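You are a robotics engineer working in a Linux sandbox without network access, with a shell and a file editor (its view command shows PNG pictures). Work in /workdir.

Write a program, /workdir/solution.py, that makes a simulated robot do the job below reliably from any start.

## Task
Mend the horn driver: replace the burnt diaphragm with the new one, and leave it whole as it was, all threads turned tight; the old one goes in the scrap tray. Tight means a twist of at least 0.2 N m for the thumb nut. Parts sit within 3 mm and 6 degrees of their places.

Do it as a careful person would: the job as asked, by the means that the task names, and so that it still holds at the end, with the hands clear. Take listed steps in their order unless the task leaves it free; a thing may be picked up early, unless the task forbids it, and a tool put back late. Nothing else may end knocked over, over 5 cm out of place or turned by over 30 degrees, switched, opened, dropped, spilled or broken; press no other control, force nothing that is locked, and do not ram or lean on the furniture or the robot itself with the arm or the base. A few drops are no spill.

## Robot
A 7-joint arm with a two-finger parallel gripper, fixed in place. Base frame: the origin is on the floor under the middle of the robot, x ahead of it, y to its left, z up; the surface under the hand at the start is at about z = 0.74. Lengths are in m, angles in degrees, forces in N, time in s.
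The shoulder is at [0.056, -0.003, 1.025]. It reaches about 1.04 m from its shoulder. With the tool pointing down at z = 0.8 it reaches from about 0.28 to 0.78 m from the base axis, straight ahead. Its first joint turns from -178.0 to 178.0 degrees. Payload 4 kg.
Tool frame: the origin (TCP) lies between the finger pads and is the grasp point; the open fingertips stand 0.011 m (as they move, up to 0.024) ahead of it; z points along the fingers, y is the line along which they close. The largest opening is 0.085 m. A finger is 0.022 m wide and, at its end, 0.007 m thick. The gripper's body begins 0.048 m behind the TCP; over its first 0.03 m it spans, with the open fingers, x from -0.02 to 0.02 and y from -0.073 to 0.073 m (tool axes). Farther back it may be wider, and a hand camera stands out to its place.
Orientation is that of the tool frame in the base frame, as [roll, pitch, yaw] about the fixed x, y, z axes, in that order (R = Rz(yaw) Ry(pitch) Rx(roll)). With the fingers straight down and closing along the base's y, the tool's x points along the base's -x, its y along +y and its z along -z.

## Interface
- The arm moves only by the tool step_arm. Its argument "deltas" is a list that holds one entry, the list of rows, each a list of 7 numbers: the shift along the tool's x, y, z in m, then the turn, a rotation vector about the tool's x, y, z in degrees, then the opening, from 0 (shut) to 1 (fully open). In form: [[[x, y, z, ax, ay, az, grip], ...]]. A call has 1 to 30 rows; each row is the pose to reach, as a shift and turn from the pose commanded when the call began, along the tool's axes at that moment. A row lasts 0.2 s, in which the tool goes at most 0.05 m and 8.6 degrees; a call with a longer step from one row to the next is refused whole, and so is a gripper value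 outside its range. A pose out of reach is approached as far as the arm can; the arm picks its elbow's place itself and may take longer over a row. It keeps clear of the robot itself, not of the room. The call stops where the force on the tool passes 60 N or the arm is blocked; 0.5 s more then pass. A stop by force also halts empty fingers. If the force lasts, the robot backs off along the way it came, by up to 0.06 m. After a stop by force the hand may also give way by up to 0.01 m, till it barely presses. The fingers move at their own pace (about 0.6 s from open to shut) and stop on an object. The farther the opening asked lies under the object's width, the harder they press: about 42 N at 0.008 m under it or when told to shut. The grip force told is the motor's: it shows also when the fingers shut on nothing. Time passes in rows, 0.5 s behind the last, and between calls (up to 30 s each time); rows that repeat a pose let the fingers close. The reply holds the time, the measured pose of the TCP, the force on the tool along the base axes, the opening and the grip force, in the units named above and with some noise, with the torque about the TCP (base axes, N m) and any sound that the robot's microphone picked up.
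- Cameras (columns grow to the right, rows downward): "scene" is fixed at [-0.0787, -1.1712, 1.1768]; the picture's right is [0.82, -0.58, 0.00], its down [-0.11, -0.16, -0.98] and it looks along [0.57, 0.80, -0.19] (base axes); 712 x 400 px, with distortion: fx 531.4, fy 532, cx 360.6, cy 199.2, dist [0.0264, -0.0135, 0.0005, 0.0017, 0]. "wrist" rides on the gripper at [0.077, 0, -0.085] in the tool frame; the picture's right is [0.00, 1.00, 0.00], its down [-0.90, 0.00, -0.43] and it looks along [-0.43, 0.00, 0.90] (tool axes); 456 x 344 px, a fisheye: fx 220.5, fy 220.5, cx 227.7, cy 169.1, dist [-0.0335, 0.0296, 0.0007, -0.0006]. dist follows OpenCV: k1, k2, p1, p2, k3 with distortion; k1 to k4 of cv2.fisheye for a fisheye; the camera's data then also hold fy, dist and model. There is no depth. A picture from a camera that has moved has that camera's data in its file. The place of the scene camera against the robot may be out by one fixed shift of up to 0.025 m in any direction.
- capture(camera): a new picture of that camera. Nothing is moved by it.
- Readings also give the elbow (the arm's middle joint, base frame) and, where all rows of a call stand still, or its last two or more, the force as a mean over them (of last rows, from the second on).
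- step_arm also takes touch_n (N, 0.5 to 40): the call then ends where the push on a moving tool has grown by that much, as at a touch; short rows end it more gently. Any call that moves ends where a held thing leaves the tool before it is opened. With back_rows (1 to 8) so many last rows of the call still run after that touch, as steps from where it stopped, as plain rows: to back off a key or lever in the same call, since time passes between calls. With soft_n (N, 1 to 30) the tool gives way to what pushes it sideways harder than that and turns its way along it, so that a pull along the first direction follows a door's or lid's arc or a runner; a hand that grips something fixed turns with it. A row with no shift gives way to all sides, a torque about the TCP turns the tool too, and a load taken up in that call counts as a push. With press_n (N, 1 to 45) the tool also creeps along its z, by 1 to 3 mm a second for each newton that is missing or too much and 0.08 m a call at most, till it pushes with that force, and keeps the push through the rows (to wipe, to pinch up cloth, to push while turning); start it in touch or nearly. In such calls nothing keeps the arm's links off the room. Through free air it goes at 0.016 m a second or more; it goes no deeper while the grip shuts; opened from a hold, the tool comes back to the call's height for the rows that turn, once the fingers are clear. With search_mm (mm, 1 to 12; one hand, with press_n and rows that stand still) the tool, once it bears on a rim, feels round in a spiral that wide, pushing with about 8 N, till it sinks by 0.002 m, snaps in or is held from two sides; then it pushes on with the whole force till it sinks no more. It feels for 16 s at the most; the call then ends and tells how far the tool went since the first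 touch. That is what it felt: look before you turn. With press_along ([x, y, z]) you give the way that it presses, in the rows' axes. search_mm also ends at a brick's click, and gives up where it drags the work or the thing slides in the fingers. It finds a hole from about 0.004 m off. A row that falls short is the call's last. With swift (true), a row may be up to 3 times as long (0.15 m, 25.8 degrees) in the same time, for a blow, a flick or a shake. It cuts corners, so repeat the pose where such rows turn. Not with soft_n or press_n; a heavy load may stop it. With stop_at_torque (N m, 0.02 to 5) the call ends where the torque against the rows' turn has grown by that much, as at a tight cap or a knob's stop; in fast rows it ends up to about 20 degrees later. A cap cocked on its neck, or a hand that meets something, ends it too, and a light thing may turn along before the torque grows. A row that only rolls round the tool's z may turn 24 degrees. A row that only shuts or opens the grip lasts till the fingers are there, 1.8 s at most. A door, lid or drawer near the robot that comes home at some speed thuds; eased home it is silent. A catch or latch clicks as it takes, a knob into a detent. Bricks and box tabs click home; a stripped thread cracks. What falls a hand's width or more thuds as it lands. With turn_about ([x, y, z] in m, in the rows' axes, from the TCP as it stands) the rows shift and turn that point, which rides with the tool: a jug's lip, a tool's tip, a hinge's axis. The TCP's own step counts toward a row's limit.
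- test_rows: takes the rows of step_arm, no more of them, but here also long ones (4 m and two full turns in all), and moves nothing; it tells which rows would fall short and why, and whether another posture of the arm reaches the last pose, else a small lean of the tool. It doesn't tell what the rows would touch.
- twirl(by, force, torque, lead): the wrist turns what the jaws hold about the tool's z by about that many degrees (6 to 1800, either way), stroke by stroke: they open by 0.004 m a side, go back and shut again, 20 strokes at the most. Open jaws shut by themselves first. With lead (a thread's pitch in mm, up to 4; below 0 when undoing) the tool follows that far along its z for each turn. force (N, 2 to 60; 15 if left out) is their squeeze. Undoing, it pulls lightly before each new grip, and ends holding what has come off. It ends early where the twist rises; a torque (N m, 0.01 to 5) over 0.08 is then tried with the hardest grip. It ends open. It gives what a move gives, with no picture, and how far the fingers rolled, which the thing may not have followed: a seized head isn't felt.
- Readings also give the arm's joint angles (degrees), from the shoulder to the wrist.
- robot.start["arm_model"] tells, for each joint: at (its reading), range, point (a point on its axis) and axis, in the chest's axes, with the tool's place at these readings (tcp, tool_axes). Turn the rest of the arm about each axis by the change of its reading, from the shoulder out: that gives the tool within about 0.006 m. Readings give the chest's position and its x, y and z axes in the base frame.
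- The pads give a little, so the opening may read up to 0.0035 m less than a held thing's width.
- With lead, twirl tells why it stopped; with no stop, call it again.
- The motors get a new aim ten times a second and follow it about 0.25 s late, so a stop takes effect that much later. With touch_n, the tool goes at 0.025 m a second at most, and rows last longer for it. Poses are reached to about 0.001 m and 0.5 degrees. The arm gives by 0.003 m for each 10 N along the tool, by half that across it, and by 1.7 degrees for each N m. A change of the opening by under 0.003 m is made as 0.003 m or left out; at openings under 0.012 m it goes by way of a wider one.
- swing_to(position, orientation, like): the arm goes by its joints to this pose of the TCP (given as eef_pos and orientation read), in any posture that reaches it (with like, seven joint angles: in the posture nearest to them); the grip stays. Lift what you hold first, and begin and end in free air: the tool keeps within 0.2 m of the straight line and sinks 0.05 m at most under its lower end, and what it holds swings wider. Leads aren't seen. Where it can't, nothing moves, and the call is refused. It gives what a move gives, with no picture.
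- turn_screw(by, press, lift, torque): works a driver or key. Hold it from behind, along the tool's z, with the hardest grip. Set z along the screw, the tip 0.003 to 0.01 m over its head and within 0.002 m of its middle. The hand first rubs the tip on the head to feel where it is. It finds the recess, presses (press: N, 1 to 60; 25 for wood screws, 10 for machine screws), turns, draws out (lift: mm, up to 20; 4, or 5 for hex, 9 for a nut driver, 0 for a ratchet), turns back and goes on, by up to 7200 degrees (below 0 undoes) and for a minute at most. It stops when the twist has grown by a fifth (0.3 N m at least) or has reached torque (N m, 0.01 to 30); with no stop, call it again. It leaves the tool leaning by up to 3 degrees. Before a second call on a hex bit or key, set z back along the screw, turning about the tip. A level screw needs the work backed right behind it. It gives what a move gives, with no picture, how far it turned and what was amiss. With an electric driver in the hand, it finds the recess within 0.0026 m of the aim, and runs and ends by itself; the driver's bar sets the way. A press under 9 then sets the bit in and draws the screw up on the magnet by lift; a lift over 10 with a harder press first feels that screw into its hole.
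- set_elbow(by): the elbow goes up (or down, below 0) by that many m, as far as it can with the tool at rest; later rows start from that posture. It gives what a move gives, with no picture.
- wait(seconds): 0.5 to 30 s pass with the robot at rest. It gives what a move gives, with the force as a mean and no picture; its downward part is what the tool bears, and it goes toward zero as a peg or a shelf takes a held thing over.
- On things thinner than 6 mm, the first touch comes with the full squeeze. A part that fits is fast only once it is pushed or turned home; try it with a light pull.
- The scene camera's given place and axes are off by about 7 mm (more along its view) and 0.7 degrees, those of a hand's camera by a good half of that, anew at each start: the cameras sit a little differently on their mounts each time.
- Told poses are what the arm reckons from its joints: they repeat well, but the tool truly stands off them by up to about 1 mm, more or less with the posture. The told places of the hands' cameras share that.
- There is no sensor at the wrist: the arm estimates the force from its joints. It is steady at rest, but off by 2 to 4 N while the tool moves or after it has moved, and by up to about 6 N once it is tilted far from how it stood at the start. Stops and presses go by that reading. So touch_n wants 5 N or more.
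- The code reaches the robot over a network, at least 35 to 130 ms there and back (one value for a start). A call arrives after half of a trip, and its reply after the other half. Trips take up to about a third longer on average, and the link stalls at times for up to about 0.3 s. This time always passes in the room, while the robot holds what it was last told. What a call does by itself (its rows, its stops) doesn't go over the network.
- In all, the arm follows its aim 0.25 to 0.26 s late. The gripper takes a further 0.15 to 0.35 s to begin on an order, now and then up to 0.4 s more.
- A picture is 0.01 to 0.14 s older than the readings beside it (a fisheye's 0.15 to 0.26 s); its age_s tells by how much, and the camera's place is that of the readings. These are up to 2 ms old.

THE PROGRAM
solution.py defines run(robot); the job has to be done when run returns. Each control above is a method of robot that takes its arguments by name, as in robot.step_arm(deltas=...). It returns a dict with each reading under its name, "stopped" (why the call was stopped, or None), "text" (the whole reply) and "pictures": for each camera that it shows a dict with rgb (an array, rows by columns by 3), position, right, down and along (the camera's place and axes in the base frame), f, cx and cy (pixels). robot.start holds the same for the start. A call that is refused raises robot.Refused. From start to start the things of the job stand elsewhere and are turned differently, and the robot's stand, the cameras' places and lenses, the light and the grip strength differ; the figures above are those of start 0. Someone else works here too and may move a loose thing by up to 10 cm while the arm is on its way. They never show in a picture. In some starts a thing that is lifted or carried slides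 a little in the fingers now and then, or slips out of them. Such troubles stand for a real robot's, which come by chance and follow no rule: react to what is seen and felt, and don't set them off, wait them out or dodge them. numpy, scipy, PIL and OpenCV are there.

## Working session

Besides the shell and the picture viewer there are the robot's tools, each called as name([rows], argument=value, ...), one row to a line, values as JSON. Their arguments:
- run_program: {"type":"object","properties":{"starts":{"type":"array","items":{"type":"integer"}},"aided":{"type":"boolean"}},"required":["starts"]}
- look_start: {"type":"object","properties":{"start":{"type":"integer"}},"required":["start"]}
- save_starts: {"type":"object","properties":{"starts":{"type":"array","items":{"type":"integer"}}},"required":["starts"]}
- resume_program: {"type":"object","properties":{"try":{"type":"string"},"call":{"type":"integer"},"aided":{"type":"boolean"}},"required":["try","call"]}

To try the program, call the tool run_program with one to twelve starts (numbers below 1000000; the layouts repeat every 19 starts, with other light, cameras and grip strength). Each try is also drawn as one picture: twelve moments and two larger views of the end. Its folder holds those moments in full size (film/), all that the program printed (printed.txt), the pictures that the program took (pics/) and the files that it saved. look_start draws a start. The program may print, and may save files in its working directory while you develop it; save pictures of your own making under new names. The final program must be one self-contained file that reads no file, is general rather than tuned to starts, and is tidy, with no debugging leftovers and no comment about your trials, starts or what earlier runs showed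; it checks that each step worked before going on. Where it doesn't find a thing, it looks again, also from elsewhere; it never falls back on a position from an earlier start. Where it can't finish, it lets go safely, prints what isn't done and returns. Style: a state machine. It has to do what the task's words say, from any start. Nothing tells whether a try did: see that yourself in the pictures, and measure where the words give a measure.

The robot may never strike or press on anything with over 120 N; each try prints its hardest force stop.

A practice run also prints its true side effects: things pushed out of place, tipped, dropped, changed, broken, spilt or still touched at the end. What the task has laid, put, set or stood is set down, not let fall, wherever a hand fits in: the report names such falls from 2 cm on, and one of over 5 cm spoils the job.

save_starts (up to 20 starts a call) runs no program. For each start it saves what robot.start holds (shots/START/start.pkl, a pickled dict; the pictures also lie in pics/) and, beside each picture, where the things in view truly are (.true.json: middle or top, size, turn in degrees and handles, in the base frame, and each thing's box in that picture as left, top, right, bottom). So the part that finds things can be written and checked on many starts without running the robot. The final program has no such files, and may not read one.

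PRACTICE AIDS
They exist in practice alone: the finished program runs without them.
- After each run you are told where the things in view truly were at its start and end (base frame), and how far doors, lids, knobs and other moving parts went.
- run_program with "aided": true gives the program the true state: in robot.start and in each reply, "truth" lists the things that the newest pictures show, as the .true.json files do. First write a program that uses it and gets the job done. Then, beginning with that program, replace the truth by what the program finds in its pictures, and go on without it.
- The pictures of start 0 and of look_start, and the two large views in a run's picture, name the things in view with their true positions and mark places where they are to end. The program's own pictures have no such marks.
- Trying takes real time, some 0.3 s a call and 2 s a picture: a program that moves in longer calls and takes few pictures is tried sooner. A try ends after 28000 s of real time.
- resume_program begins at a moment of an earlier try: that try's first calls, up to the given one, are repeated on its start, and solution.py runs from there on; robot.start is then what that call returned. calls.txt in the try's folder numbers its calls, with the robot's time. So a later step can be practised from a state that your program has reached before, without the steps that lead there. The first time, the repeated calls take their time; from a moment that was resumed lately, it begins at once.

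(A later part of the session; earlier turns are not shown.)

run_program(starts=[6,14,4,8], aided=true)

```text
start 6: the program ran to its end; ended at 98 s after 31 calls; force stops 0; side effects: none; picture: runs/014_start6/film.png
truly, at the start (base frame, m): driver magnet middle [0.635, 0.072, 0.803], turned -105.0 degrees; new diaphragm middle [0.448, -0.112, 0.759], turned -132.0 degrees; cork gasket middle [0.635, 0.072, 0.817], turned -105.0 degrees; clamp ring middle [0.635, 0.072, 0.829], turned -105.0 degrees; back cover middle [0.65, 0.068, 0.851], turned -105.0 degrees; thumb nut middle [0.693, 0.056, 0.859], turned -105.0 degrees; thumb nut middle [0.62, 0.13, 0.859], turned -105.0 degrees; thumb nut middle [0.593, 0.029, 0.859], turned -105.0 degrees; burnt diaphragm middle [0.635, 0.072, 0.816], turned -105.0 degrees; scrap tray top [0.665, -0.28, 0.752], turned -90.0 degrees; scrap tray middle [0.665, -0.28, 0.76], turned -90.0 degrees
truly, at the end (base frame, m): driver magnet middle [0.635, 0.072, 0.803], turned -105.0 degrees; new diaphragm middle [0.448, -0.112, 0.759], turned -132.0 degrees; cork gasket middle [0.635, 0.072, 0.817], turned -105.0 degrees; clamp ring middle [0.635, 0.072, 0.829], turned -105.0 degrees; back cover middle [0.65, 0.068, 0.851], turned -105.0 degrees; thumb nut middle [0.693, 0.056, 0.859], turned -105.0 degrees; thumb nut middle [0.62, 0.13, 0.859], turned -105.0 degrees; thumb nut middle [0.593, 0.029, 0.859], turned -105.0 degrees; burnt diaphragm middle [0.635, 0.072, 0.816], turned -105.0 degrees; scrap tray top [0.665, -0.28, 0.752], turned -90.0 degrees; grey bench mat middle [0.615, 0.04, 0.744], turned -90.0 degrees; scrap tray middle [0.665, -0.28, 0.76], turned -90.0 degrees
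The driver is not mended: there is no room to take the new diaphragm.
Not done: the new diaphragm in the hand.
Not done: the new diaphragm on the bench.
Not done: the thumb nut on the bench.
Not done: the thumb nut in its seat.

start 14: the program ran to its end; ended at 315 s after 114 calls; force stops 0; side effects: none; picture: runs/014_start14/film.png
truly, at the start (base frame, m): driver magnet middle [0.713, 0.003, 0.803], turned -110.0 degrees; new diaphragm middle [0.573, -0.154, 0.76], turned 131.0 degrees; cork gasket middle [0.713, 0.003, 0.817], turned -110.0 degrees; clamp ring middle [0.713, 0.003, 0.829], turned -110.0 degrees; back cover middle [0.727, -0.002, 0.851], turned -110.0 degrees; thumb nut middle [0.769, -0.017, 0.859], turned -110.0 degrees; thumb nut middle [0.702, 0.062, 0.859], turned -110.0 degrees; thumb nut middle [0.667, -0.035, 0.859], turned -110.0 degrees; burnt diaphragm middle [0.713, 0.003, 0.816], turned -110.0 degrees; scrap tray top [0.687, -0.343, 0.752], turned -90.0 degrees
truly, at the end (base frame, m): driver magnet middle [0.714, 0.003, 0.803], turned -110.0 degrees; new diaphragm middle [0.548, -0.088, 0.76], turned 131.0 degrees; cork gasket middle [0.714, 0.003, 0.817], turned -110.0 degrees; clamp ring middle [0.714, 0.003, 0.829], turned -110.0 degrees; back cover middle [0.728, -0.002, 0.851], turned -110.0 degrees; thumb nut middle [0.77, -0.017, 0.859], turned -110.0 degrees; thumb nut middle [0.703, 0.062, 0.859], turned -57.0 degrees; thumb nut middle [0.668, -0.035, 0.859], turned -110.0 degrees; burnt diaphragm middle [0.714, 0.003, 0.816], turned -110.0 degrees; scrap tray top [0.687, -0.343, 0.752], turned -90.0 degrees; grey bench mat middle [0.635, -0.024, 0.744], turned -90.0 degrees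; yellow duster middle [0.932, 0.269, 0.758], its own corners [[0.981, 0.38, 0.744], [0.943, 0.289, 0.741], [0.874, 0.152, 0.741], [0.829, 0.198, 0.742]], 20% lying open; scrap tray middle [0.687, -0.343, 0.76], turned -90.0 degrees; driver leaflet middle [0.937, -0.326, 0.873], turned -91.0 degrees
The driver is mended.

start 4: the program ran to its end; ended at 337 s after 120 calls; force stops 0; side effects: none; picture: runs/014_start4/film.png
truly, at the start (base frame, m): driver magnet middle [0.666, 0.19, 0.803], turned -145.0 degrees; new diaphragm middle [0.559, -0.099, 0.76], turned 132.0 degrees; cork gasket middle [0.666, 0.19, 0.817], turned -145.0 degrees; clamp ring middle [0.666, 0.19, 0.829], turned -145.0 degrees; back cover middle [0.675, 0.177, 0.851], turned -145.0 degrees; thumb nut middle [0.701, 0.141, 0.859], turned -145.0 degrees; thumb nut middle [0.691, 0.244, 0.859], turned -145.0 degrees; thumb nut middle [0.606, 0.184, 0.859], turned -145.0 degrees; burnt diaphragm middle [0.666, 0.19, 0.816], turned -145.0 degrees; scrap tray top [0.752, -0.27, 0.752], turned -90.0 degrees
truly, at the end (base frame, m): driver magnet middle [0.666, 0.189, 0.803], turned -145.0 degrees; new diaphragm middle [0.595, -0.027, 0.76], turned 161.0 degrees; cork gasket middle [0.666, 0.189, 0.817], turned -145.0 degrees; clamp ring middle [0.666, 0.189, 0.829], turned -145.0 degrees; back cover middle [0.675, 0.177, 0.851], turned -145.0 degrees; thumb nut middle [0.701, 0.14, 0.859], turned -145.0 degrees; thumb nut middle [0.691, 0.244, 0.859], turned -161.0 degrees; thumb nut middle [0.606, 0.184, 0.859], turned -145.0 degrees; burnt diaphragm middle [0.666, 0.189, 0.816], turned -145.0 degrees; scrap tray top [0.752, -0.27, 0.752], turned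 -90.0 degrees; grey bench mat middle [0.701, 0.049, 0.744], turned -90.0 degrees; yellow duster middle [0.982, 0.319, 0.758], its own corners [[1.031, 0.43, 0.744], [0.994, 0.338, 0.741], [0.924, 0.202, 0.741], [0.879, 0.248, 0.742]], 20% lying open
The driver is mended.

start 8: the program ran to its end; ended at 304 s after 112 calls; force stops 0; side effects: none; picture: runs/014_start8/film.png
truly, at the start (base frame, m): driver magnet middle [0.5, 0.239, 0.803], turned -49.0 degrees; new diaphragm middle [0.461, -0.006, 0.76], turned -10.0 degrees; cork gasket middle [0.5, 0.239, 0.817], turned -49.0 degrees; clamp ring middle [0.5, 0.239, 0.829], turned -49.0 degrees; back cover middle [0.511, 0.249, 0.851], turned -49.0 degrees; thumb nut middle [0.545, 0.278, 0.859], turned -49.0 degrees; thumb nut middle [0.443, 0.259, 0.859], turned -49.0 degrees; thumb nut middle [0.511, 0.18, 0.859], turned -49.0 degrees; burnt diaphragm middle [0.5, 0.239, 0.816], turned -49.0 degrees; scrap tray top [0.651, -0.171, 0.752], turned -87.0 degrees; scrap tray middle [0.651, -0.171, 0.76], turned -87.0 degrees
truly, at the end (base frame, m): driver magnet middle [0.5, 0.239, 0.803], turned -49.0 degrees; new diaphragm middle [0.524, -0.041, 0.76], turned -10.0 degrees; cork gasket middle [0.5, 0.239, 0.817], turned -49.0 degrees; clamp ring middle [0.5, 0.239, 0.829], turned -49.0 degrees; back cover middle [0.511, 0.249, 0.851], turned -49.0 degrees; thumb nut middle [0.545, 0.278, 0.859], turned -17.0 degrees; thumb nut middle [0.443, 0.259, 0.859], turned -49.0 degrees; thumb nut middle [0.511, 0.18, 0.859], turned -49.0 degrees; burnt diaphragm middle [0.5, 0.239, 0.816], turned -49.0 degrees; scrap tray top [0.651, -0.171, 0.752], turned -87.0 degrees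; grey bench mat middle [0.582, 0.146, 0.744], turned -87.0 degrees
The driver is mended.
```

```bash
cd /workdir; cut -c1-200 runs/014_start6/out.txt | head -24; echo; cut -c1-200 runs/014_start14/out.txt; echo;  cut -c1-200 runs/014_start4/out.txt | sed -n '1,200p'
```

```text
SURVEY () call 0 t 0 real 0
    p1 chart_bench 1.00 err [1. 4. 0.] yaw 0.0 mat [615.  45.] 90 tray [ 665. -273.] true [([0.615, 0.04, 0.744], -90.0)] cpu 5
CALIBRATE () call 4 t 10 real 19
    p6 calibrate_camera 0.69 err [0.3 0.4 0. ] yaw -0.0 corr [ 0.3  0.  -2.4] [ 0.2  0.3 -0.3] 
    touch -0.7 lateral [ 0.  -0.6] at [635.3  72.4 887.1] tw -120 [0. 0.] [19.9, 45.7, 25.8, 70.6, -19.8, 68.1, -106.3]
    p6 calibrate_camera 0.69 err [ 0.3  0.4 -0.7] yaw -0.0 corr [ 0.3 -0.3 -1.7] [ 0.2  0.3 -0.4] 
SEARCH NEW DIAPHRAGM (LOST) call 18 t 42 real 69
    p11 study 0.54 err [ 1.4 -0.4 -4.1] tilt 4.2/14 hint [ 452. -112.] cpu 4
LOCATE NEW DIAPHRAGM (ASTRAY) call 30 t 66 real 108
  SETBACK there is no room to take the new diaphragm | at [ 451.7 -112.   857.3] [-115.9    0.1   -0.2] [9.2, 30.4, 36.0, 110.9, -24.7, 46.3, -75.4] 
LOCATE NEW DIAPHRAGM (ASTRAY) call 30 t 66 real 120
  SETBACK there is no room to take the new diaphragm | at [ 451.7 -112.   857.3] [-115.9    0.1   -0.2] [9.2, 30.4, 36.0, 110.9, -24.7, 46.3, -75.4] 
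LOCATE NEW DIAPHRAGM (ASTRAY) call 30 t 66 real 130
  SETBACK there is no room to take the new diaphragm | at [ 451.7 -112.   857.3] [-115.9    0.1   -0.2] [9.2, 30.4, 36.0, 110.9, -24.7, 46.3, -75.4] 
LOCATE NEW DIAPHRAGM (ASTRAY) call 30 t 66 real 145
  SETBACK there is no room to take the new diaphragm | at [ 451.7 -112.   857.3] [-115.9    0.1   -0.2] [9.2, 30.4, 36.0, 110.9, -24.7, 46.3, -75.4] 
GIVE_UP NEW DIAPHRAGM (ASTRAY) call 30 t 66 real 158
WITHDRAW NEW DIAPHRAGM (ASTRAY) call 30 t 66 real 158
END 31 98.3 178 left 4 there is no room to take the new diaphragm

SURVEY () call 0 t 0 real 0
    p1 chart_bench 1.00 err [-3. -1.  0.] yaw -1.0 mat [633. -28.] 91 tray [ 688.3 -343.1] true [([0.635, -0.024, 0.744], -90.0)] cpu 6
CALIBRATE () call 4 t 9 real 19
    p6 calibrate_camera 0.67 err [0.8 1.3 0. ] yaw 0.9 corr [-2.2 -3.9 -3.7] [-0.1  0.  -0.2] 
    touch -0.9 lateral [-0.   0.2] at [713.8   4.3 887.1] tw -120 [0. 0.] [8.7, 56.3, 24.3, 47.5, -20.3, 79.4, -110.5]
    p6 calibrate_camera 0.67 err [ 0.8  1.3 -0.9] yaw 0.9 corr [-2.3 -4.3 -2.9] [-0.1  0.1 -0.3] 
SEARCH NEW DIAPHRAGM (LOST) call 18 t 42 real 68
    p10 study 0.66 err [ 0.3  0.3 -0.4] tilt 0.0/0 hint [ 584. -150.] 
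LOCATE NEW DIAPHRAGM (BENCH) call 28 t 62 real 98
    grasp w 57.5 open 71.5 rest 0 at [ 573.3 -153.7  768.5] tw -92 [-0.  0.] cpu 0
    p11 fit_lying 0.69 err [ 0.4  0.7 -0.4] tilt 0.0/0 
TAKE NEW DIAPHRAGM (BENCH) call 30 t 65 real 102
    p12 fit_lying 0.64 err [ 0.1  0.9 -0.4] tilt 0.0/0 
    p13 fit_held 0.73 err [ 0.2 -0.1 -0.1] tilt 1.0/0 hold [ 0.4 -0.1 20.7] open 57.5 
SET_DOWN NEW DIAPHRAGM (HAND) call 36 t 72 real 117
    p14 fit_held 0.67 err [ 0.2  0.5 -0.5] tilt 0.3/1 hold [ 0.5 -0.1 20.6] open 57.5 
    touch 1.0 lateral [-0.   0.3] at [548.2 -87.2 767.7] tw -99 [-0.9  0.3] [9.3, 48.0, 30.9, 96.6, -31.5, 44.5, -72.9]
    p15 fit_lying 0.71 err [ 0.3  0.8 -0.4] tilt 0.0/0 
UNSCREW THUMB NUT (SEAT) call 43 t 82 real 135
    p16 fit_driver 0.71 err [ 1.2  0.9 -0.9] yaw 0.8 
    p16 fit_on_stud 0.66 err [ 0.9  0.8 -1. ] tilt 0.0/0 rise -0.1 
    p17 fit_held 0.58 err [-0.1  1.7 -0.3] tilt 1.6/1 hold [-0.2 -0.3 33.6] open 24.8 
SET_DOWN THUMB NUT (HAND) call 63 t 174 real 388
    p18 fit_held 0.58 err [ 0.4  2.  -0.6] tilt 1.0/2 hold [-0.4 -0.2 33.5] open 24.8 
    touch 1.0 lateral [0.2 0.2] at [632.6 115.4 780.6] tw 154 [1.5 1.7] [-14.7, 68.0, -59.5, 71.2, 55.2, 71.2, 121.5]
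    p19 fit_lying 0.79 err [ 0.2  2.4 -0.9] tilt 0.0/0 
LOCATE THUMB NUT (BENCH) call 70 t 184 real 408
    grasp w 25.0 open 39.0 rest 0 at [631.2 116.4 779.9] tw 149 [-0. -0.] cpu 0
    p20 fit_lying 0.76 err [ 0.6  2.2 -0.9] tilt 0.0/0 
TAKE THUMB NUT (BENCH) call 72 t 186 real 411
    p21 fit_lying 0.56 err [ 1.2  1.9 -0.9] tilt 0.0/0 
    p22 fit_held 0.59 err [ 0.8  1.2 -1. ] tilt 2.3/0 hold [-0.8  0.  33.2] open 24.8 
FIT THUMB NUT (HAND) call 78 t 193 real 427
    p23 fit_held 0.57 err [ 1.1  1.1 -0.8] tilt 0.1/2 hold [-0.7 -0.  33.2] open 24.8 
    p23 fit_driver 0.63 err [ 1.5  1.3 -0.9] yaw 0.1 
    p24 fit_held 0.55 err [ 0.9  1.4 -0.6] tilt 0.1/2 hold [-0.7 -0.  33.2] open 24.8 
    p24 fit_driver 0.64 err [ 1.5  1.4 -0.9] yaw 0.1 
    touch -0.5 lateral [-0.5  0.2] at [704.4  63.1 883.3] tw 155 [1.1 1.8] [-11.5, 66.0, -59.2, 45.0, 50.0, 88.7, 134.3]
    p25 fit_driver 0.70 err [ 1.4  1.4 -0.9] yaw 0.5 
    p25 fit_on_stud 0.71 err [ 0.5  1.4 -2.5] tilt 0.0/0 rise 4.4 
SCREW THUMB NUT (LOOSE) call 87 t 204 real 450
    p26 fit_driver 0.65 err [ 2.3  1.9 -0.9] yaw 0.1 
    p26 fit_on_stud 0.61 err [ 1.7  1.9 -2.4] tilt 0.0/0 rise 4.5 
    >> 108 twirl {'fingers rolled': 22.0, 'strokes': 2} the twist at the wrist rose to the torque asked for [-10.4, 62.3, -49.1, 50.1, 42.8, 81.3, -49.4]
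    p27 fit_driver 0.63 err [ 1.   2.  -0.9] yaw 0.7 
    p27 fit_on_stud 0.67 err [ 0.8  2.  -2.1] tilt 0.0/0 rise -1.2 
INSPECT THUMB NUT (SEAT) call 111 t 311 real 743
    p28 fit_driver 0.72 err [ 0.9  1.6 -0.9] yaw 0.4 
WITHDRAW THUMB NUT (SEAT) call 113 t 313 real 746
END 114 314.9 748 left 0 

SURVEY () call 0 t 0 real 0
    p1 chart_bench 1.00 err [6. 4. 0.] yaw 1.0 mat [707.  57.] 90 tray [ 757. -262.] true [] cpu 5
CALIBRATE () call 4 t 11 real 20
    p6 calibrate_camera 0.64 err [ 0.6 -0.5  0. ] yaw 0.3 corr [ 1.1  4.1 -3. ] [-0.1  0.4  0.1] 
    touch -0.4 lateral [0.1 0.3] at [666.6 189.5 887.1] tw -120 [0. 0.] [24.2, 52.7, 17.5, 54.0, -14.4, 75.1, -112.3]
    p6 calibrate_camera 0.64 err [ 0.6 -0.5 -0.4] yaw 0.2 corr [ 1.2  4.  -2.7] [-0.1  0.4  0.1] 
SEARCH NEW DIAPHRAGM (LOST) call 18 t 44 real 69
    p10 study 0.62 err [0.7 0.6 0.1] tilt 0.0/0 hint [568. -96.] 
LOCATE NEW DIAPHRAGM (BENCH) call 28 t 64 real 96
    grasp w 57.5 open 71.5 rest 0 at [559.7 -98.4 769. ] tw -104 [-0.  0.] cpu 0
    p11 fit_lying 0.66 err [2.2 1.3 0.1] tilt 0.0/0 
TAKE NEW DIAPHRAGM (BENCH) call 30 t 66 real 100
    p12 fit_lying 0.59 err [1.4 1.7 0.1] tilt 0.0/0 
    p13 fit_held 0.65 err [ 1.5 -0.1  0.8] tilt 1.4/2 hold [ 1.3 -0.  19. ] open 58.1 
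SET_DOWN NEW DIAPHRAGM (HAND) call 36 t 73 real 113
    p14 fit_held 0.66 err [0.7 0.  0.9] tilt 0.8/2 hold [ 1.5 -0.  18.8] open 58.1 
    >> 40 step_arm {} stopped in row 1: the held thing left the tool; the commanded pose is now the measured one [11.9, 49.0, 25.2, 85.7, -23.1, 51.4, -74.4]
  SETBACK the new diaphragm has slipped out | at [596.4 -26.2 788.4] [-94.8  -0.8   1. ] [11.9, 49.0, 25.2, 85.7, -23.1, 51.4, -74.4] stopped in row 1: the held thing left the tool; the commanded pose
SEARCH NEW DIAPHRAGM (LOST) call 40 t 77 real 119
    p18 study 0.61 err [0.1 0.1 0.1] tilt 0.0/0 hint [598. -28.] 
UNSCREW THUMB NUT (SEAT) call 50 t 95 real 145
    p19 fit_driver 0.67 err [ 0.6 -0.2 -0.4] yaw 0.3 
    p19 fit_on_stud 0.65 err [0.7 0.3 0.2] tilt 0.0/0 rise 0.6 
    p20 fit_held 0.62 err [ 0.9 -0.1 -0.5] tilt 0.9/0 hold [-1.  -0.1 33.6] open 25.2 
SET_DOWN THUMB NUT (HAND) call 71 t 194 real 410
    p21 fit_held 0.63 err [ 0.9 -0.5 -0.6] tilt 0.5/0 hold [-1.  -0.1 33.4] open 25.2 
    touch 0.3 lateral [0.2 0. ] at [619.4 320.1 781. ] tw 151 [-0.1  0.7] [10.5, 72.4, -58.7, 54.5, 56.4, 77.4, 125.1]
    p22 fit_lying 0.82 err [-0.2 -0.3 -0.4] tilt 0.0/0 
LOCATE THUMB NUT (BENCH) call 78 t 205 real 434
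    grasp w 25.0 open 39.0 rest 0 at [618.8 319.7 780.4] tw 156 [0. 0.] cpu 0
    p23 fit_lying 0.80 err [ 0.1 -0.2 -0.4] tilt 0.0/0 
TAKE THUMB NUT (BENCH) call 80 t 206 real 437
    p24 fit_lying 0.59 err [ 1.  -0.3 -0.4] tilt 0.0/0 
    p25 fit_held 0.59 err [ 0.7 -0.3 -0.3] tilt 0.4/0 hold [-0.9 -0.  32.4] open 24.8 
FIT THUMB NUT (HAND) call 86 t 214 real 452
    p26 fit_held 0.53 err [ 0.3 -0.8 -0.6] tilt 0.3/0 hold [-0.8  0.  32.4] open 24.8 
    p26 fit_driver 0.62 err [-0.3 -1.3 -0.4] yaw -0.4 
    touch -0.0 lateral [0.2 0. ] at [691.1 243.6 883. ] tw 103 [0.  0.1] [9.0, 67.4, -53.2, 35.7, 47.8, 89.6, 87.8]
    p27 fit_driver 0.66 err [-0.1 -0.4 -0.4] yaw -0.2 
    p27 fit_on_stud 0.72 err [ 0.4 -0.1 -2. ] tilt 0.0/0 rise 4.4 
SCREW THUMB NUT (LOOSE) call 93 t 224 real 475
    p28 fit_driver 0.70 err [ 0.1 -0.9 -0.4] yaw 0.1 
    p28 fit_on_stud 0.72 err [ 0.3 -0.4  0.4] tilt 0.0/0 rise 6.8 
    >> 114 twirl {'fingers rolled': 2.0, 'strokes': 2} the twist at the wrist rose to the torque asked for [8.6, 67.6, -53.1, 36.7, 47.6, 88.6, -18.1]
    p29 fit_driver 0.61 err [-0.6  0.2 -0.4] yaw 0.7 
    p29 fit_on_stud 0.56 err [-0.9 -0.1 -2. ] tilt 0.0/0 rise -1.6 
INSPECT THUMB NUT (SEAT) call 117 t 333 real 758
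    p30 fit_driver 0.68 err [-0.1  0.2 -0.4] yaw 0.1 
WITHDRAW THUMB NUT (SEAT) call 119 t 335 real 762
END 120 336.6 763 left 0 the new diaphragm has slipped out
```

```bash
cd /workdir; ls; wc -l src/*.py; cat build.sh; ls dev; ls runs | tail -30
```

```text
__pycache__
build.sh
dev
pics
runs
shots
solution.py
src
start0
  201 src/a_geometry.py
   69 src/b_parts.py
  198 src/c_vision.py
  146 src/d_chart.py
  139 src/e_arm.py
  328 src/f_bench.py
  137 src/g_find.py
  462 src/h_job.py
 1680 total
#!/bin/bash
# usage: build.sh final | build.sh [extra]
cd /workdir
if [ "$1" = final ]; then cat src/[a-h]_*.py > solution.py
else cat src/[a-h]_*.py dev/harness.py $(for x in "$@"; do echo dev/x_$x.py; done) > solution.py; fi
python -m py_compile solution.py && wc -l solution.py
aided.py
base.py
dry.py
dry2.py
e1.py
e2.py
e3.py
e4.py
e5.py
e6.py
e7.py
e8.py
e9.py
edit.py
handview.py
harness.py
lab.py
mont.py
pick.py
stub.py
t1.py
t2.py
t3.py
t4.py
t5.py
t6.py
u1.py
u2.py
u3.py
u4.py
x_quick.py
010_start1
011_start1
012_start0
012_start10
012_start13
012_start14
012_start16
012_start17
012_start18
012_start3
012_start4
012_start5
012_start6
012_start8
013_start19
013_start20
013_start21
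013_start23
013_start24
013_start25
013_start27
013_start29
013_start33
013_start35
013_start36
013_start37
014_start14
014_start4
014_start6
014_start8
```

```bash
cd /workdir; cat src/a_*.py src/b_*.py src/c_*.py
```

```text
"""Mends the horn driver: takes it apart, scraps the burnt diaphragm, and rebuilds it round the new one.

The wrist camera finds every part by fitting a model's edges to its pictures, before each grasp,
in the hand and after each release. Parts are set down and seated by touch. A part that has been
moved or has slipped out is searched for, turned upright if need be, and the job goes on.
"""
import itertools
from dataclasses import dataclass
from enum import Enum, auto
from functools import cached_property, lru_cache
from typing import NamedTuple

import cv2
import numpy as np
from scipy.spatial.transform import Rotation

MM = 1e-3
UP = np.array([0.0, 0.0, 1.0])


# ---------------------------------------------------------------- geometry

def pose(place=(0, 0, 0), turn=(0, 0, 0)):
    """A 4 x 4 pose from a place and a rotation vector in degrees."""
    matrix = np.eye(4)
    matrix[:3, :3] = cv2.Rodrigues(np.radians(np.array(turn, float)))[0]
    matrix[:3, 3] = place
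    return matrix


def nudged(frame, shift=(0, 0, 0), turn=(0, 0, 0)):
    """The frame shifted along, and turned about, the base axes through its own origin."""
    result = pose(turn=turn) @ frame
    result[:3, 3] = frame[:3, 3] + shift
    return result


def inverse(frame):
    return np.linalg.inv(frame)


def placed(frame, points):
    return np.asarray(points) @ frame[:3, :3].T + frame[:3, 3]


def turn_of(frame):
    return Rotation.from_matrix(frame[:3, :3]).as_rotvec(degrees=True)


def turn_between(start, end):
    """The shortest rotation vector that takes one unit vector to another."""
    axis = np.cross(start, end)
    sine, cosine = np.linalg.norm(axis), np.dot(start, end)
    axis = axis / sine if sine > 1e-9 else np.array([1.0, 0, 0])
    return axis * np.degrees(np.arctan2(sine, cosine))


def tilt_of(frame):
    return np.degrees(np.arccos(np.clip(frame[2, 2], -1, 1)))


def bearing(vector):
    return np.degrees(np.arctan2(vector[1], vector[0]))


def heading(angle):
    return np.array([np.cos(np.radians(angle)), np.sin(np.radians(angle)), 0.0])


def wrap(angle, period=360):
    return (angle + period / 2) % period - period / 2


def apart(one, other):
    """The distance between two places, seen from above."""
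    return np.hypot(one[0] - other[0], one[1] - other[1])


def unit(vectors):
    return vectors / np.maximum(np.linalg.norm(vectors, axis=-1, keepdims=True), 1e-12)


class Shape:
    """A solid made of upright tubes (x, y, bore radius, radius, bottom, top) and of boxes
    (turn about z, x from, x to, y from, y to, z from, z to), given in mm. Of the rounded
    tubes only the top rim is a visible edge."""

    def __init__(self, tubes=(), boxes=(), rounded=(), spacing=1.5, edged=True):
        self.walls = np.array(tubes, float).reshape(-1, 6) * MM
        self.tubes = np.array([*tubes, *rounded], float).reshape(-1, 6) * MM
        self.boxes = [(pose(turn=UP * box[0])[:3, :3], np.array(box[1::2]) * MM, np.array(box[2::2]) * MM)
                      for box in boxes]
        self.spacing = spacing * MM
        if edged:
            self.points, self.tangents = self.creases()

    def rims(self):
        """Every rim of a tube and long edge of a box, as points and their directions."""
        for index, (x, y, bore, radius, bottom, top) in enumerate(self.tubes):
            for r, z in itertools.product((bore, radius), (bottom, top) if index < len(self.walls) else (top,)):
                if r > 0:
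                    angle = np.linspace(0, 2 * np.pi, max(16, int(2 * np.pi * r / self.spacing)), endpoint=False)
                    yield (np.c_[x + r * np.cos(angle), y + r * np.sin(angle), 0 * angle + z],
                           np.c_[-np.sin(angle), np.cos(angle), 0 * angle])
        for axes, low, high in self.boxes:
            x = np.arange(low[0] + self.spacing / 2, high[0], self.spacing)
            for y, z in itertools.product((low[1], high[1]), (low[2], high[2])):
                yield np.c_[x, 0 * x + y, 0 * x + z] @ axes.T, np.tile(axes[:, 0], (len(x), 1))

    def creases(self):
        """Those rims where the surface really bends, each once."""
        points, tangents = (np.vstack(group) for group in zip(*self.rims()))
        across = np.cross(tangents, UP)
        filled = sum(self.distance(points + 0.2 * MM * (a * across + b * UP)) < 0 for a in (-1, 1) for b in (-1, 1))
        keep = np.intersect1d(np.flatnonzero(filled % 2), np.unique(points.round(5), axis=0, return_index=True)[1])
        return points[keep], tangents[keep]

    def edges(self, eye):
        """The creases and the outlines of the round walls, as seen from the eye."""
        points, tangents = [self.points], [self.tangents]
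        for x, y, _, radius, bottom, top in self.walls:
            sight = eye[:2] - (x, y)
            if np.hypot(*sight) > radius * 1.05:
                z = np.arange(bottom + self.spacing, top - self.spacing / 2, self.spacing)
                for side in (-1, 1):
                    angle = np.arctan2(sight[1], sight[0]) + side * np.arccos(radius / np.hypot(*sight))
                    points.append(np.c_[0 * z + x + radius * np.cos(angle), 0 * z + y + radius * np.sin(angle), z])
                    tangents.append(np.tile(UP, (len(z), 1)))
        return np.vstack(points), np.vstack(tangents)

    def distance(self, points):
        """How far each point lies outside the solid (below 0: inside)."""
        nearest = np.full(points.shape[:-1], np.inf)
        for x, y, bore, radius, bottom, top in self.tubes:
            r = np.hypot(points[..., 0] - x, points[..., 1] - y)
            across = np.maximum(r - radius, bore - r) if bore else r - radius
            along = np.maximum(points[..., 2] - top, bottom - points[..., 2])
            nearest = np.minimum(nearest, np.where((across > 0) & (along > 0), np.hypot(across, along),
                                                   np.maximum(across, along)))
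        for axes, low, high in self.boxes:
            over = np.abs(points @ axes - (low + high) / 2) - (high - low) / 2
            nearest = np.minimum(nearest, np.linalg.norm(np.maximum(over, 0), axis=-1) + np.minimum(over.max(-1), 0))
        return nearest

    def hides(self, points, eye, slack=0.1 * MM):
        """Whether the solid, shrunk by the slack, lies between each point and the eye."""
        sight = eye - points + 1e-12
        hidden = np.zeros(len(points), bool)
        if len(self.tubes):
            x, y, bore, radius, bottom, top = self.tubes.T[..., None]
            ends = [(level - points[:, 2]) / sight[:, 2] for level in (bottom + slack, top - slack)]
            first, last = np.maximum(np.minimum(*ends), 0), np.minimum(np.maximum(*ends), 1)
            dx, dy = points[:, 0] - x, points[:, 1] - y
            closest = -(dx * sight[:, 0] + dy * sight[:, 1]) / (sight[:, 0] ** 2 + sight[:, 1] ** 2)
            r_first, r_last, r_least = (np.hypot(dx + t * sight[:, 0], dy + t * sight[:, 1])
                                        for t in (first, last, np.clip(closest, first, last)))
            hidden |= ((first < last) & (r_least < radius - slack)
                       & (np.maximum(r_first, r_last) > bore + slack * (bore > 0))).any(0)
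        for axes, low, high in self.boxes:
            ends = [(corner - points @ axes) / (sight @ axes) for corner in (low + slack, high - slack)]
            hidden |= np.maximum(np.minimum(*ends).max(1), 0) < np.minimum(np.maximum(*ends).min(1), 1)
        return hidden

    def skin(self, spacing):
        """Points all over the outside of the solid."""
        def spread(low, high):
            return np.linspace(low, high, int(np.ceil((high - low) / spacing)) + 1)

        points = []
        for x, y, _, radius, bottom, top in self.tubes:
            for z in spread(bottom, top):
                angle = spread(0, 2 * np.pi * radius)[1:] / radius
                points.append(np.c_[x + radius * np.cos(angle), y + radius * np.sin(angle), 0 * angle + z])
        for axes, low, high in self.boxes:
            grid = np.array(list(itertools.product(*map(spread, low, high))))
            points.append(grid[(np.isclose(grid, low) | np.isclose(grid, high)).any(1)] @ axes.T)
        return np.vstack(points)


def fingertip(opening):
    """How far the fingertips stand ahead of the TCP at this opening."""
    return (11 + 0.94 * (np.sqrt(57.15 ** 2 - (opening / MM / 2 - 4.9) ** 2) - 43)) * MM


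def finger_boxes(opening):
    tip, half = fingertip(opening) / MM, opening / MM / 2
    return [(side, *box) for side in (0, 180) for box in (
        (-11, 11, half, half + 7.5, tip - 19, tip), (-11, 11, half, half + 15, tip - 40, tip - 19),
        (-19, 19, max(half - 10, 0), half + 30, -50, tip - 40), (-20, 20, 0, 73, -78, -48))]


@lru_cache(None)
def hand_skin(*openings):
    """Points on the fingers at these openings and on all behind them, in the tool frame, with
    the room that each is to keep."""
    behind = Shape([(0, 0, 0, 40, -150, -78), (0, 0, 0, 48, -350, -150)],
                   [(0, 30, 102, -18, 18, -115, -73), (0, 30, 82, -47, 47, -165, -133), (0, -54, -30, -20, 20, -115, -73)],
                   edged=False)
    points = np.vstack([behind.skin(14 * MM)] + [Shape(boxes=finger_boxes(opening), edged=False).skin(7 * MM)
                                                  for opening in openings])
    return points, np.clip(MM + 0.1 * (fingertip(max(openings)) - points[:, 2]), MM, 10 * MM)


# ---------------------------------------------------------------- the things of the job

TABLE_HEIGHT = 0.74
THIRDS = (0, 120, 240)
STUDS = [60 * heading(angle)[:2] for angle in THIRDS]
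MAGNET = Shape([(0, 0, 0, 71.5, -8, 0), (0, 0, 0, 75.9, -48, -8)]
               + [(*at, 0, 6, 0, 35) for at in STUDS] + [(*at, 0, 2.8, 35, 55) for at in STUDS], spacing=2)
MAGNET_HEIGHT, CAP_HEIGHT = 56 * MM, 59 * MM
THREAD_LENGTH, PITCH = 6 * MM, 1 * MM
MAT_HALF, MAT_HEIGHT = np.array([0.44, 0.16]), 8 * MM
MAT = Shape(boxes=[(0, -440, 440, -160, 160, -8, 0)], edged=False)
TRAY = Shape(boxes=[box for turn, long, wide in ((0, 61, 56), (90, 56, 61), (180, 61, 56), (270, 56, 61))
                    for box in ((turn, -long, long, 0, wide, 0, 4), (turn, -long, long, wide, wide + 4, 0, 24))], edged=False)
TRAY_FLOOR = 4 * MM
TRAY_COLOUR = (350, 368, 0.35, 1)


@dataclass(frozen=True, eq=False)
class Kind:
    """What a part looks like and how it is handled. Sizes are in mm, heights over its foot."""
    name: str
    shape: Shape
    height: float
    radius: float
    rim: tuple                # radius and height of its plainest circle
    colour: tuple             # hue from, hue to, saturation from, saturation to
    bands: tuple              # width, bottom and top of each place to hold it by, the usual one first
    tips: float               # height of the fingertips in the usual hold
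    lead_in: float            # how far over its seat it first meets what guides it
    shade: int = 0            # a grey part is lighter (1) or darker (-1) than the bench
    reversible: bool = False  # both faces are alike
    soft: bool = False        # it squashes in the grip

    @property
    def middle(self):
        return UP * self.height / 2 * MM

    @property
    def members(self):
        return [(self.shape, np.eye(4))]

    @cached_property
    def skin(self):
        return self.shape.skin(3 * MM)


DIAPHRAGM = Shape([(0, 0, 19, 29, 0, 9), (0, 0, 0, 22.25, 9, 18.3)], rounded=[(0, 0, 0, 19.7, 18.3, 19)])
BURNT = Kind('burnt diaphragm', DIAPHRAGM, 25, 29, (29, 9), (6, 26, 0.25, 1), ((57.5, 0, 9),), 2, 8)
NEW = Kind('new diaphragm', DIAPHRAGM, 25, 29, (29, 9), (105, 170, 0.14, 1), ((57.5, 0, 9),), 2, 8)
GASKET = Kind('cork gasket', Shape([(0, 0, 23.35, 28.9, 0, 8)]),
              8, 29, (28.9, 8), (22, 70, 0.2, 0.7), ((57.5, 0, 8),), 2, 14, reversible=True)
RING = Kind('clamp ring', Shape([(0, 0, 23.4, 28.8, 0, 17), (0, 0, 18.4, 23.4, 8, 9.6)]),
            17, 29, (28.8, 17), (192, 235, 0.3, 1), ((57.5, 0, 17),), 3, 8, reversible=True)
FELT = Kind('felt damper', Shape([(0, 0, 0, 22.1, 0, 19.5)]),
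            19.5, 22, (22.1, 19.5), (0, 360, 0, 0.36), ((44, 0, 19.5),), 9, 8, shade=1, reversible=True, soft=True)
COVER = Kind('back cover',
             Shape([(0, 0, 0, 31.9, 0, 6), (0, 0, 0, 27, 6, 22.2)] + [(*at, 4, 12.3, 0, 6) for at in STUDS],
                   [(angle, 20, 54, -8.1, 8.1, 0, 6) for angle in THIRDS], [(0, 0, 0, 25, 22.2, 23.7)]),
             24, 73, (27, 22.2), (0, 360, 0, 0.25), ((54, 6, 22),), 8, 20, shade=-1)
NUT = Kind('thumb nut', Shape([(0, 0, 3.3, 7, 0, 18), (0, 0, 3.3, 12.65, 18, 28)], spacing=1),
           28, 13, (12.65, 28), (30, 68, 0.3, 1), ((25, 18, 28), (14, 0, 17)), 9, 8)
SEAT_HEIGHTS = {BURNT: 0, NEW: 0, GASKET: 9, RING: 17, FELT: 26.5, COVER: 35, NUT: 41}


def seat_of(kind, stud=(0, 0)):
    """A part's pose in the assembled driver, from the middle of the magnet's top."""
    return pose(np.array([*stud, SEAT_HEIGHTS[kind]]) * MM)


# ---------------------------------------------------------------- seeing

class Fit(NamedTuple):
    support: float
    pose: np.ndarray


class View:
    """One picture of the wrist camera, with the tool's pose and opening when it was taken."""

    def __init__(self, picture, mount, correction, opening):
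        self.rgb = picture['rgb']
        self.told = camera_pose(picture)
        self.tool = self.told @ inverse(mount)
        self.camera = self.told @ correction
        self.focal = np.array([picture['f'], picture.get('fy', picture['f'])])
        self.middle = np.array([picture['cx'], picture['cy']])
        self.lens = np.array(picture['dist'][:4])
        self.fingers = Shape(boxes=finger_boxes(opening), edged=False)
        fine = cv2.resize(self.rgb.astype(np.float32), None, fx=2, fy=2, interpolation=cv2.INTER_CUBIC)
        fine = cv2.GaussianBlur(fine, (0, 0), 0.8)
        level = cv2.GaussianBlur(fine.mean(2), (0, 0), 5)[..., None] + 25
        dx, dy = (cv2.Sobel(fine, cv2.CV_32F, *order, scale=0.25) / level for order in ((1, 0), (0, 1)))
        self.slopes = np.dstack([(dx * dx).mean(2), (dx * dy).mean(2), (dy * dy).mean(2)])

    @property
    def eye(self):
        return self.camera[:3, 3]

    def pixels(self, points, camera=None):
        local = placed(inverse(self.camera if camera is None else camera), points)
        r = np.maximum(np.hypot(local[..., 0], local[..., 1]), 1e-9)
        angle = np.minimum(np.arctan2(r, local[..., 2]), 1.6)
        bent = angle * (1 + np.polyval([*self.lens[::-1], 0], angle ** 2))
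        return local[..., :2] * (bent / r)[..., None] * self.focal + self.middle

    def rays(self, pixels):
        flat = (np.asarray(pixels, float) - self.middle) / self.focal
        bent = np.maximum(np.linalg.norm(flat, axis=-1, keepdims=True), 1e-9)
        angle = bent
        for _ in range(8):
            angle = bent / (1 + np.polyval([*self.lens[::-1], 0], angle ** 2))
        return np.concatenate([flat / bent * np.sin(angle), np.cos(angle)], -1) @ self.camera[:3, :3].T

    def shows(self, points, bodies=()):
        """Whether each point is in the picture and hidden by neither fingers nor bodies."""
        pixels = self.pixels(points)
        seen = ((pixels > 4) & (pixels < np.array(self.rgb.shape[1::-1]) - 5)).all(1)
        seen &= np.linalg.norm((pixels - self.middle) / self.focal, axis=1) < 1.02
        for shape, frame, slack in [(self.fingers, self.tool, -0.7 * MM), *((*body, 0.1 * MM) for body in bodies)]:
            back = inverse(frame)
            seen[seen] = ~shape.hides(placed(back, points[seen]), placed(back, self.eye), slack)
        return seen

    def contrast(self, pixels, normals):
        """The relative change of colour across an edge with this normal, less that along it."""
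        xx, xy, yy = np.moveaxis(sample(self.slopes, 2 * pixels + 0.5), -1, 0)
        across = xx * normals[..., 0] ** 2 + 2 * xy * normals[..., 0] * normals[..., 1] + yy * normals[..., 1] ** 2
        return np.sqrt(np.maximum(2 * across - xx - yy, 0))

    def edge_offsets(self, pixels, normals, reach):
        """How far off along each normal the nearest clear edge lies, and how clear it is (0 to 1)."""
        steps = np.arange(-reach - 0.5, reach + 0.6, 0.25)
        profile = self.contrast(pixels[:, None] + steps[:, None] * normals[:, None], normals[:, None])
        profile = cv2.GaussianBlur(profile, (5, 1), 1.0)
        before, here, after = profile[:, :-2], profile[:, 1:-1], profile[:, 2:]
        merit = ((here > before) & (here >= after)) * np.sqrt(here) * np.exp(-(steps[1:-1] / reach) ** 2)
        best = np.arange(len(pixels)), merit.argmax(1)
        between = (after - before)[best] / np.maximum(2 * (2 * here - before - after)[best], 1e-9)
        return steps[1:-1][best[1]] + 0.25 * np.clip(between, -0.5, 0.5), clearness(here[best]) * (merit[best] > 0)


def camera_pose(picture):
    frame = pose(picture['position'])
    frame[:3, :3] = Rotation.from_matrix(np.array([picture[k] for k in ('right', 'down', 'along')]).T).as_matrix()
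    return frame


def sample(image, pixels):
    """The image's values at these pixels, interpolated."""
    flat = pixels.reshape(-1, 2).astype(np.float32)
    grid = np.pad(flat, ((0, 256 - len(flat) % 256), (0, 0))).reshape(-1, 256, 2)
    values = cv2.remap(image, grid, None, cv2.INTER_LINEAR)
    return values.reshape(-1, *image.shape[2:])[:len(flat)].reshape(*pixels.shape[:-1], *image.shape[2:])


def clearness(contrast):
    return contrast ** 2 / (contrast ** 2 + 0.035 ** 2)


def visible_edges(view, bodies, others=()):
    """The edge points of the bodies (shape, pose) that the view should show: for each, its
    body's index, its place on that body, its pixel and the edge's normal there."""
    owners, points, world, ahead = [], [], [], []
    for index, (shape, frame) in enumerate(bodies):
        own, tangents = shape.edges(placed(inverse(frame), view.eye))
        owners.append(np.full(len(own), index))
        points.append(own)
        world.append(placed(frame, own))
        ahead.append(placed(frame, own + tangents * 0.1 * MM))
    owners, points, world, ahead = map(np.concatenate, (owners, points, world, ahead))
    seen = view.shows(world, [*bodies, *others])
    pixels = view.pixels(world[seen])
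    along = unit(view.pixels(ahead[seen]) - pixels)
    return owners[seen], points[seen], pixels, along[:, ::-1] * (1, -1)


def edge_slopes(view, scene, values, owners, points, normals):
    """By how many pixels each edge point moves along its normal for a unit of each value."""
    def project(trial):
        bodies, correction = scene(trial)
        frames = np.array([frame for _, frame in bodies])[owners]
        world = np.einsum('nij,nj->ni', frames[:, :3, :3], points) + frames[:, :3, 3]
        return view.pixels(world, None if correction is None else view.told @ correction)

    now = project(values)
    return np.stack([((project(values + step) - now) * normals).sum(1) for step in np.eye(len(values)) * 0.01], 1) * 100


def adjust(views, scene, spreads, others=(), reaches=(5, 4, 3, 2, 1.5, 1.5), values=None):
    """Fits the values (mm or degrees, expected within their spreads of 0) for which the edges of
    scene(values) = (bodies, camera correction or None) lie on the edges of the views."""
    spreads = np.array(spreads, float)
    values = np.zeros(len(spreads)) if values is None else np.array(values, float)
    for reach in reaches:
        bodies, correction = scene(values)
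        found = []
        for view in views:
            if correction is not None:
                view.camera = view.told @ correction
            owners, points, pixels, normals = visible_edges(view, bodies, others)
            if len(pixels):
                found.append((edge_slopes(view, scene, values, owners, points, normals),
                              *view.edge_offsets(pixels, normals, reach)))
        if not found:
            break
        slopes, offsets, clear = map(np.concatenate, zip(*found))
        step = np.zeros(len(values))
        for width in (reach, reach / 2, reach / 3, reach / 3):
            weights = clear / (1 + ((offsets - slopes @ step) / width) ** 2) ** 2
            step = np.linalg.solve((slopes.T * weights) @ slopes + np.diag(spreads ** -2),
                                   (slopes.T * weights) @ offsets - values / spreads ** 2)
        values = values + step
    return values


def support(views, bodies, others=()):
    """The share of the bodies' edges that the views confirm (0 to 1)."""
    marks = [np.zeros(10)]
    for view in views:
        _, _, pixels, normals = visible_edges(view, bodies, others)
        if len(pixels):
            offsets, clear = view.edge_offsets(pixels, normals, 1.5)
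            marks.append(clear * np.exp(-(offsets / 1.0) ** 2))
    return np.concatenate(marks).mean()


def bodies_of(members, frame):
    """The bodies of a thing that is made of these members (shape, pose in it) and has this pose."""
    return [(shape, frame @ own) for shape, own in members]


def refine(views, members, start, spreads, others=(), axes=np.eye(4)):
    """The fit of one thing from a start pose. The spreads are those of its shift along, and its
    turn about, the given axes."""
    def moved(values):
        return nudged(start, axes[:3, :3] @ values[:3] * MM, axes[:3, :3] @ values[3:])

    found = moved(adjust(views, lambda values: (bodies_of(members, moved(values)), None), spreads, others))
    return Fit(support(views, bodies_of(members, found), others), found)


def best_shift(views, bodies, span, others=()):
    """The level shift, of up to span, that lays the bodies' edges best on those of the views, and its merit."""
    steps = np.linspace(-span, span, 2 * int(span / MM) + 1)
    shifts = np.array(list(itertools.product(steps, steps, [0])))
    merits, count = -np.linalg.norm(shifts, axis=1), 10
    for view in views:
        owners, points, _, normals = visible_edges(view, bodies, others)
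        some = slice(None, None, 1 + len(points) // 200)
        world = np.array([placed(bodies[owner][1], point) for owner, point in zip(owners[some], points[some])])
        if len(world):
            merits = merits + clearness(view.contrast(view.pixels(world + shifts[:, None]), normals[some]) / 2).sum(1)
            count += len(world)
    return shifts[merits.argmax()], merits.max() / count


def match(views, members, starts, span, spreads, others=(), keep=3):
    """The best fit from those starts that look most promising after a level shift."""
    shifts = [best_shift(views, bodies_of(members, start), span, others) for start in starts]
    order = np.argsort([-merit for _, merit in shifts])[:keep]
    return best_of(refine(views, members, nudged(starts[index], shifts[index][0]), spreads, others) for index in order)


def best_of(fits):
    return max(fits, key=lambda fit: fit.support, default=Fit(0, np.eye(4)))
```

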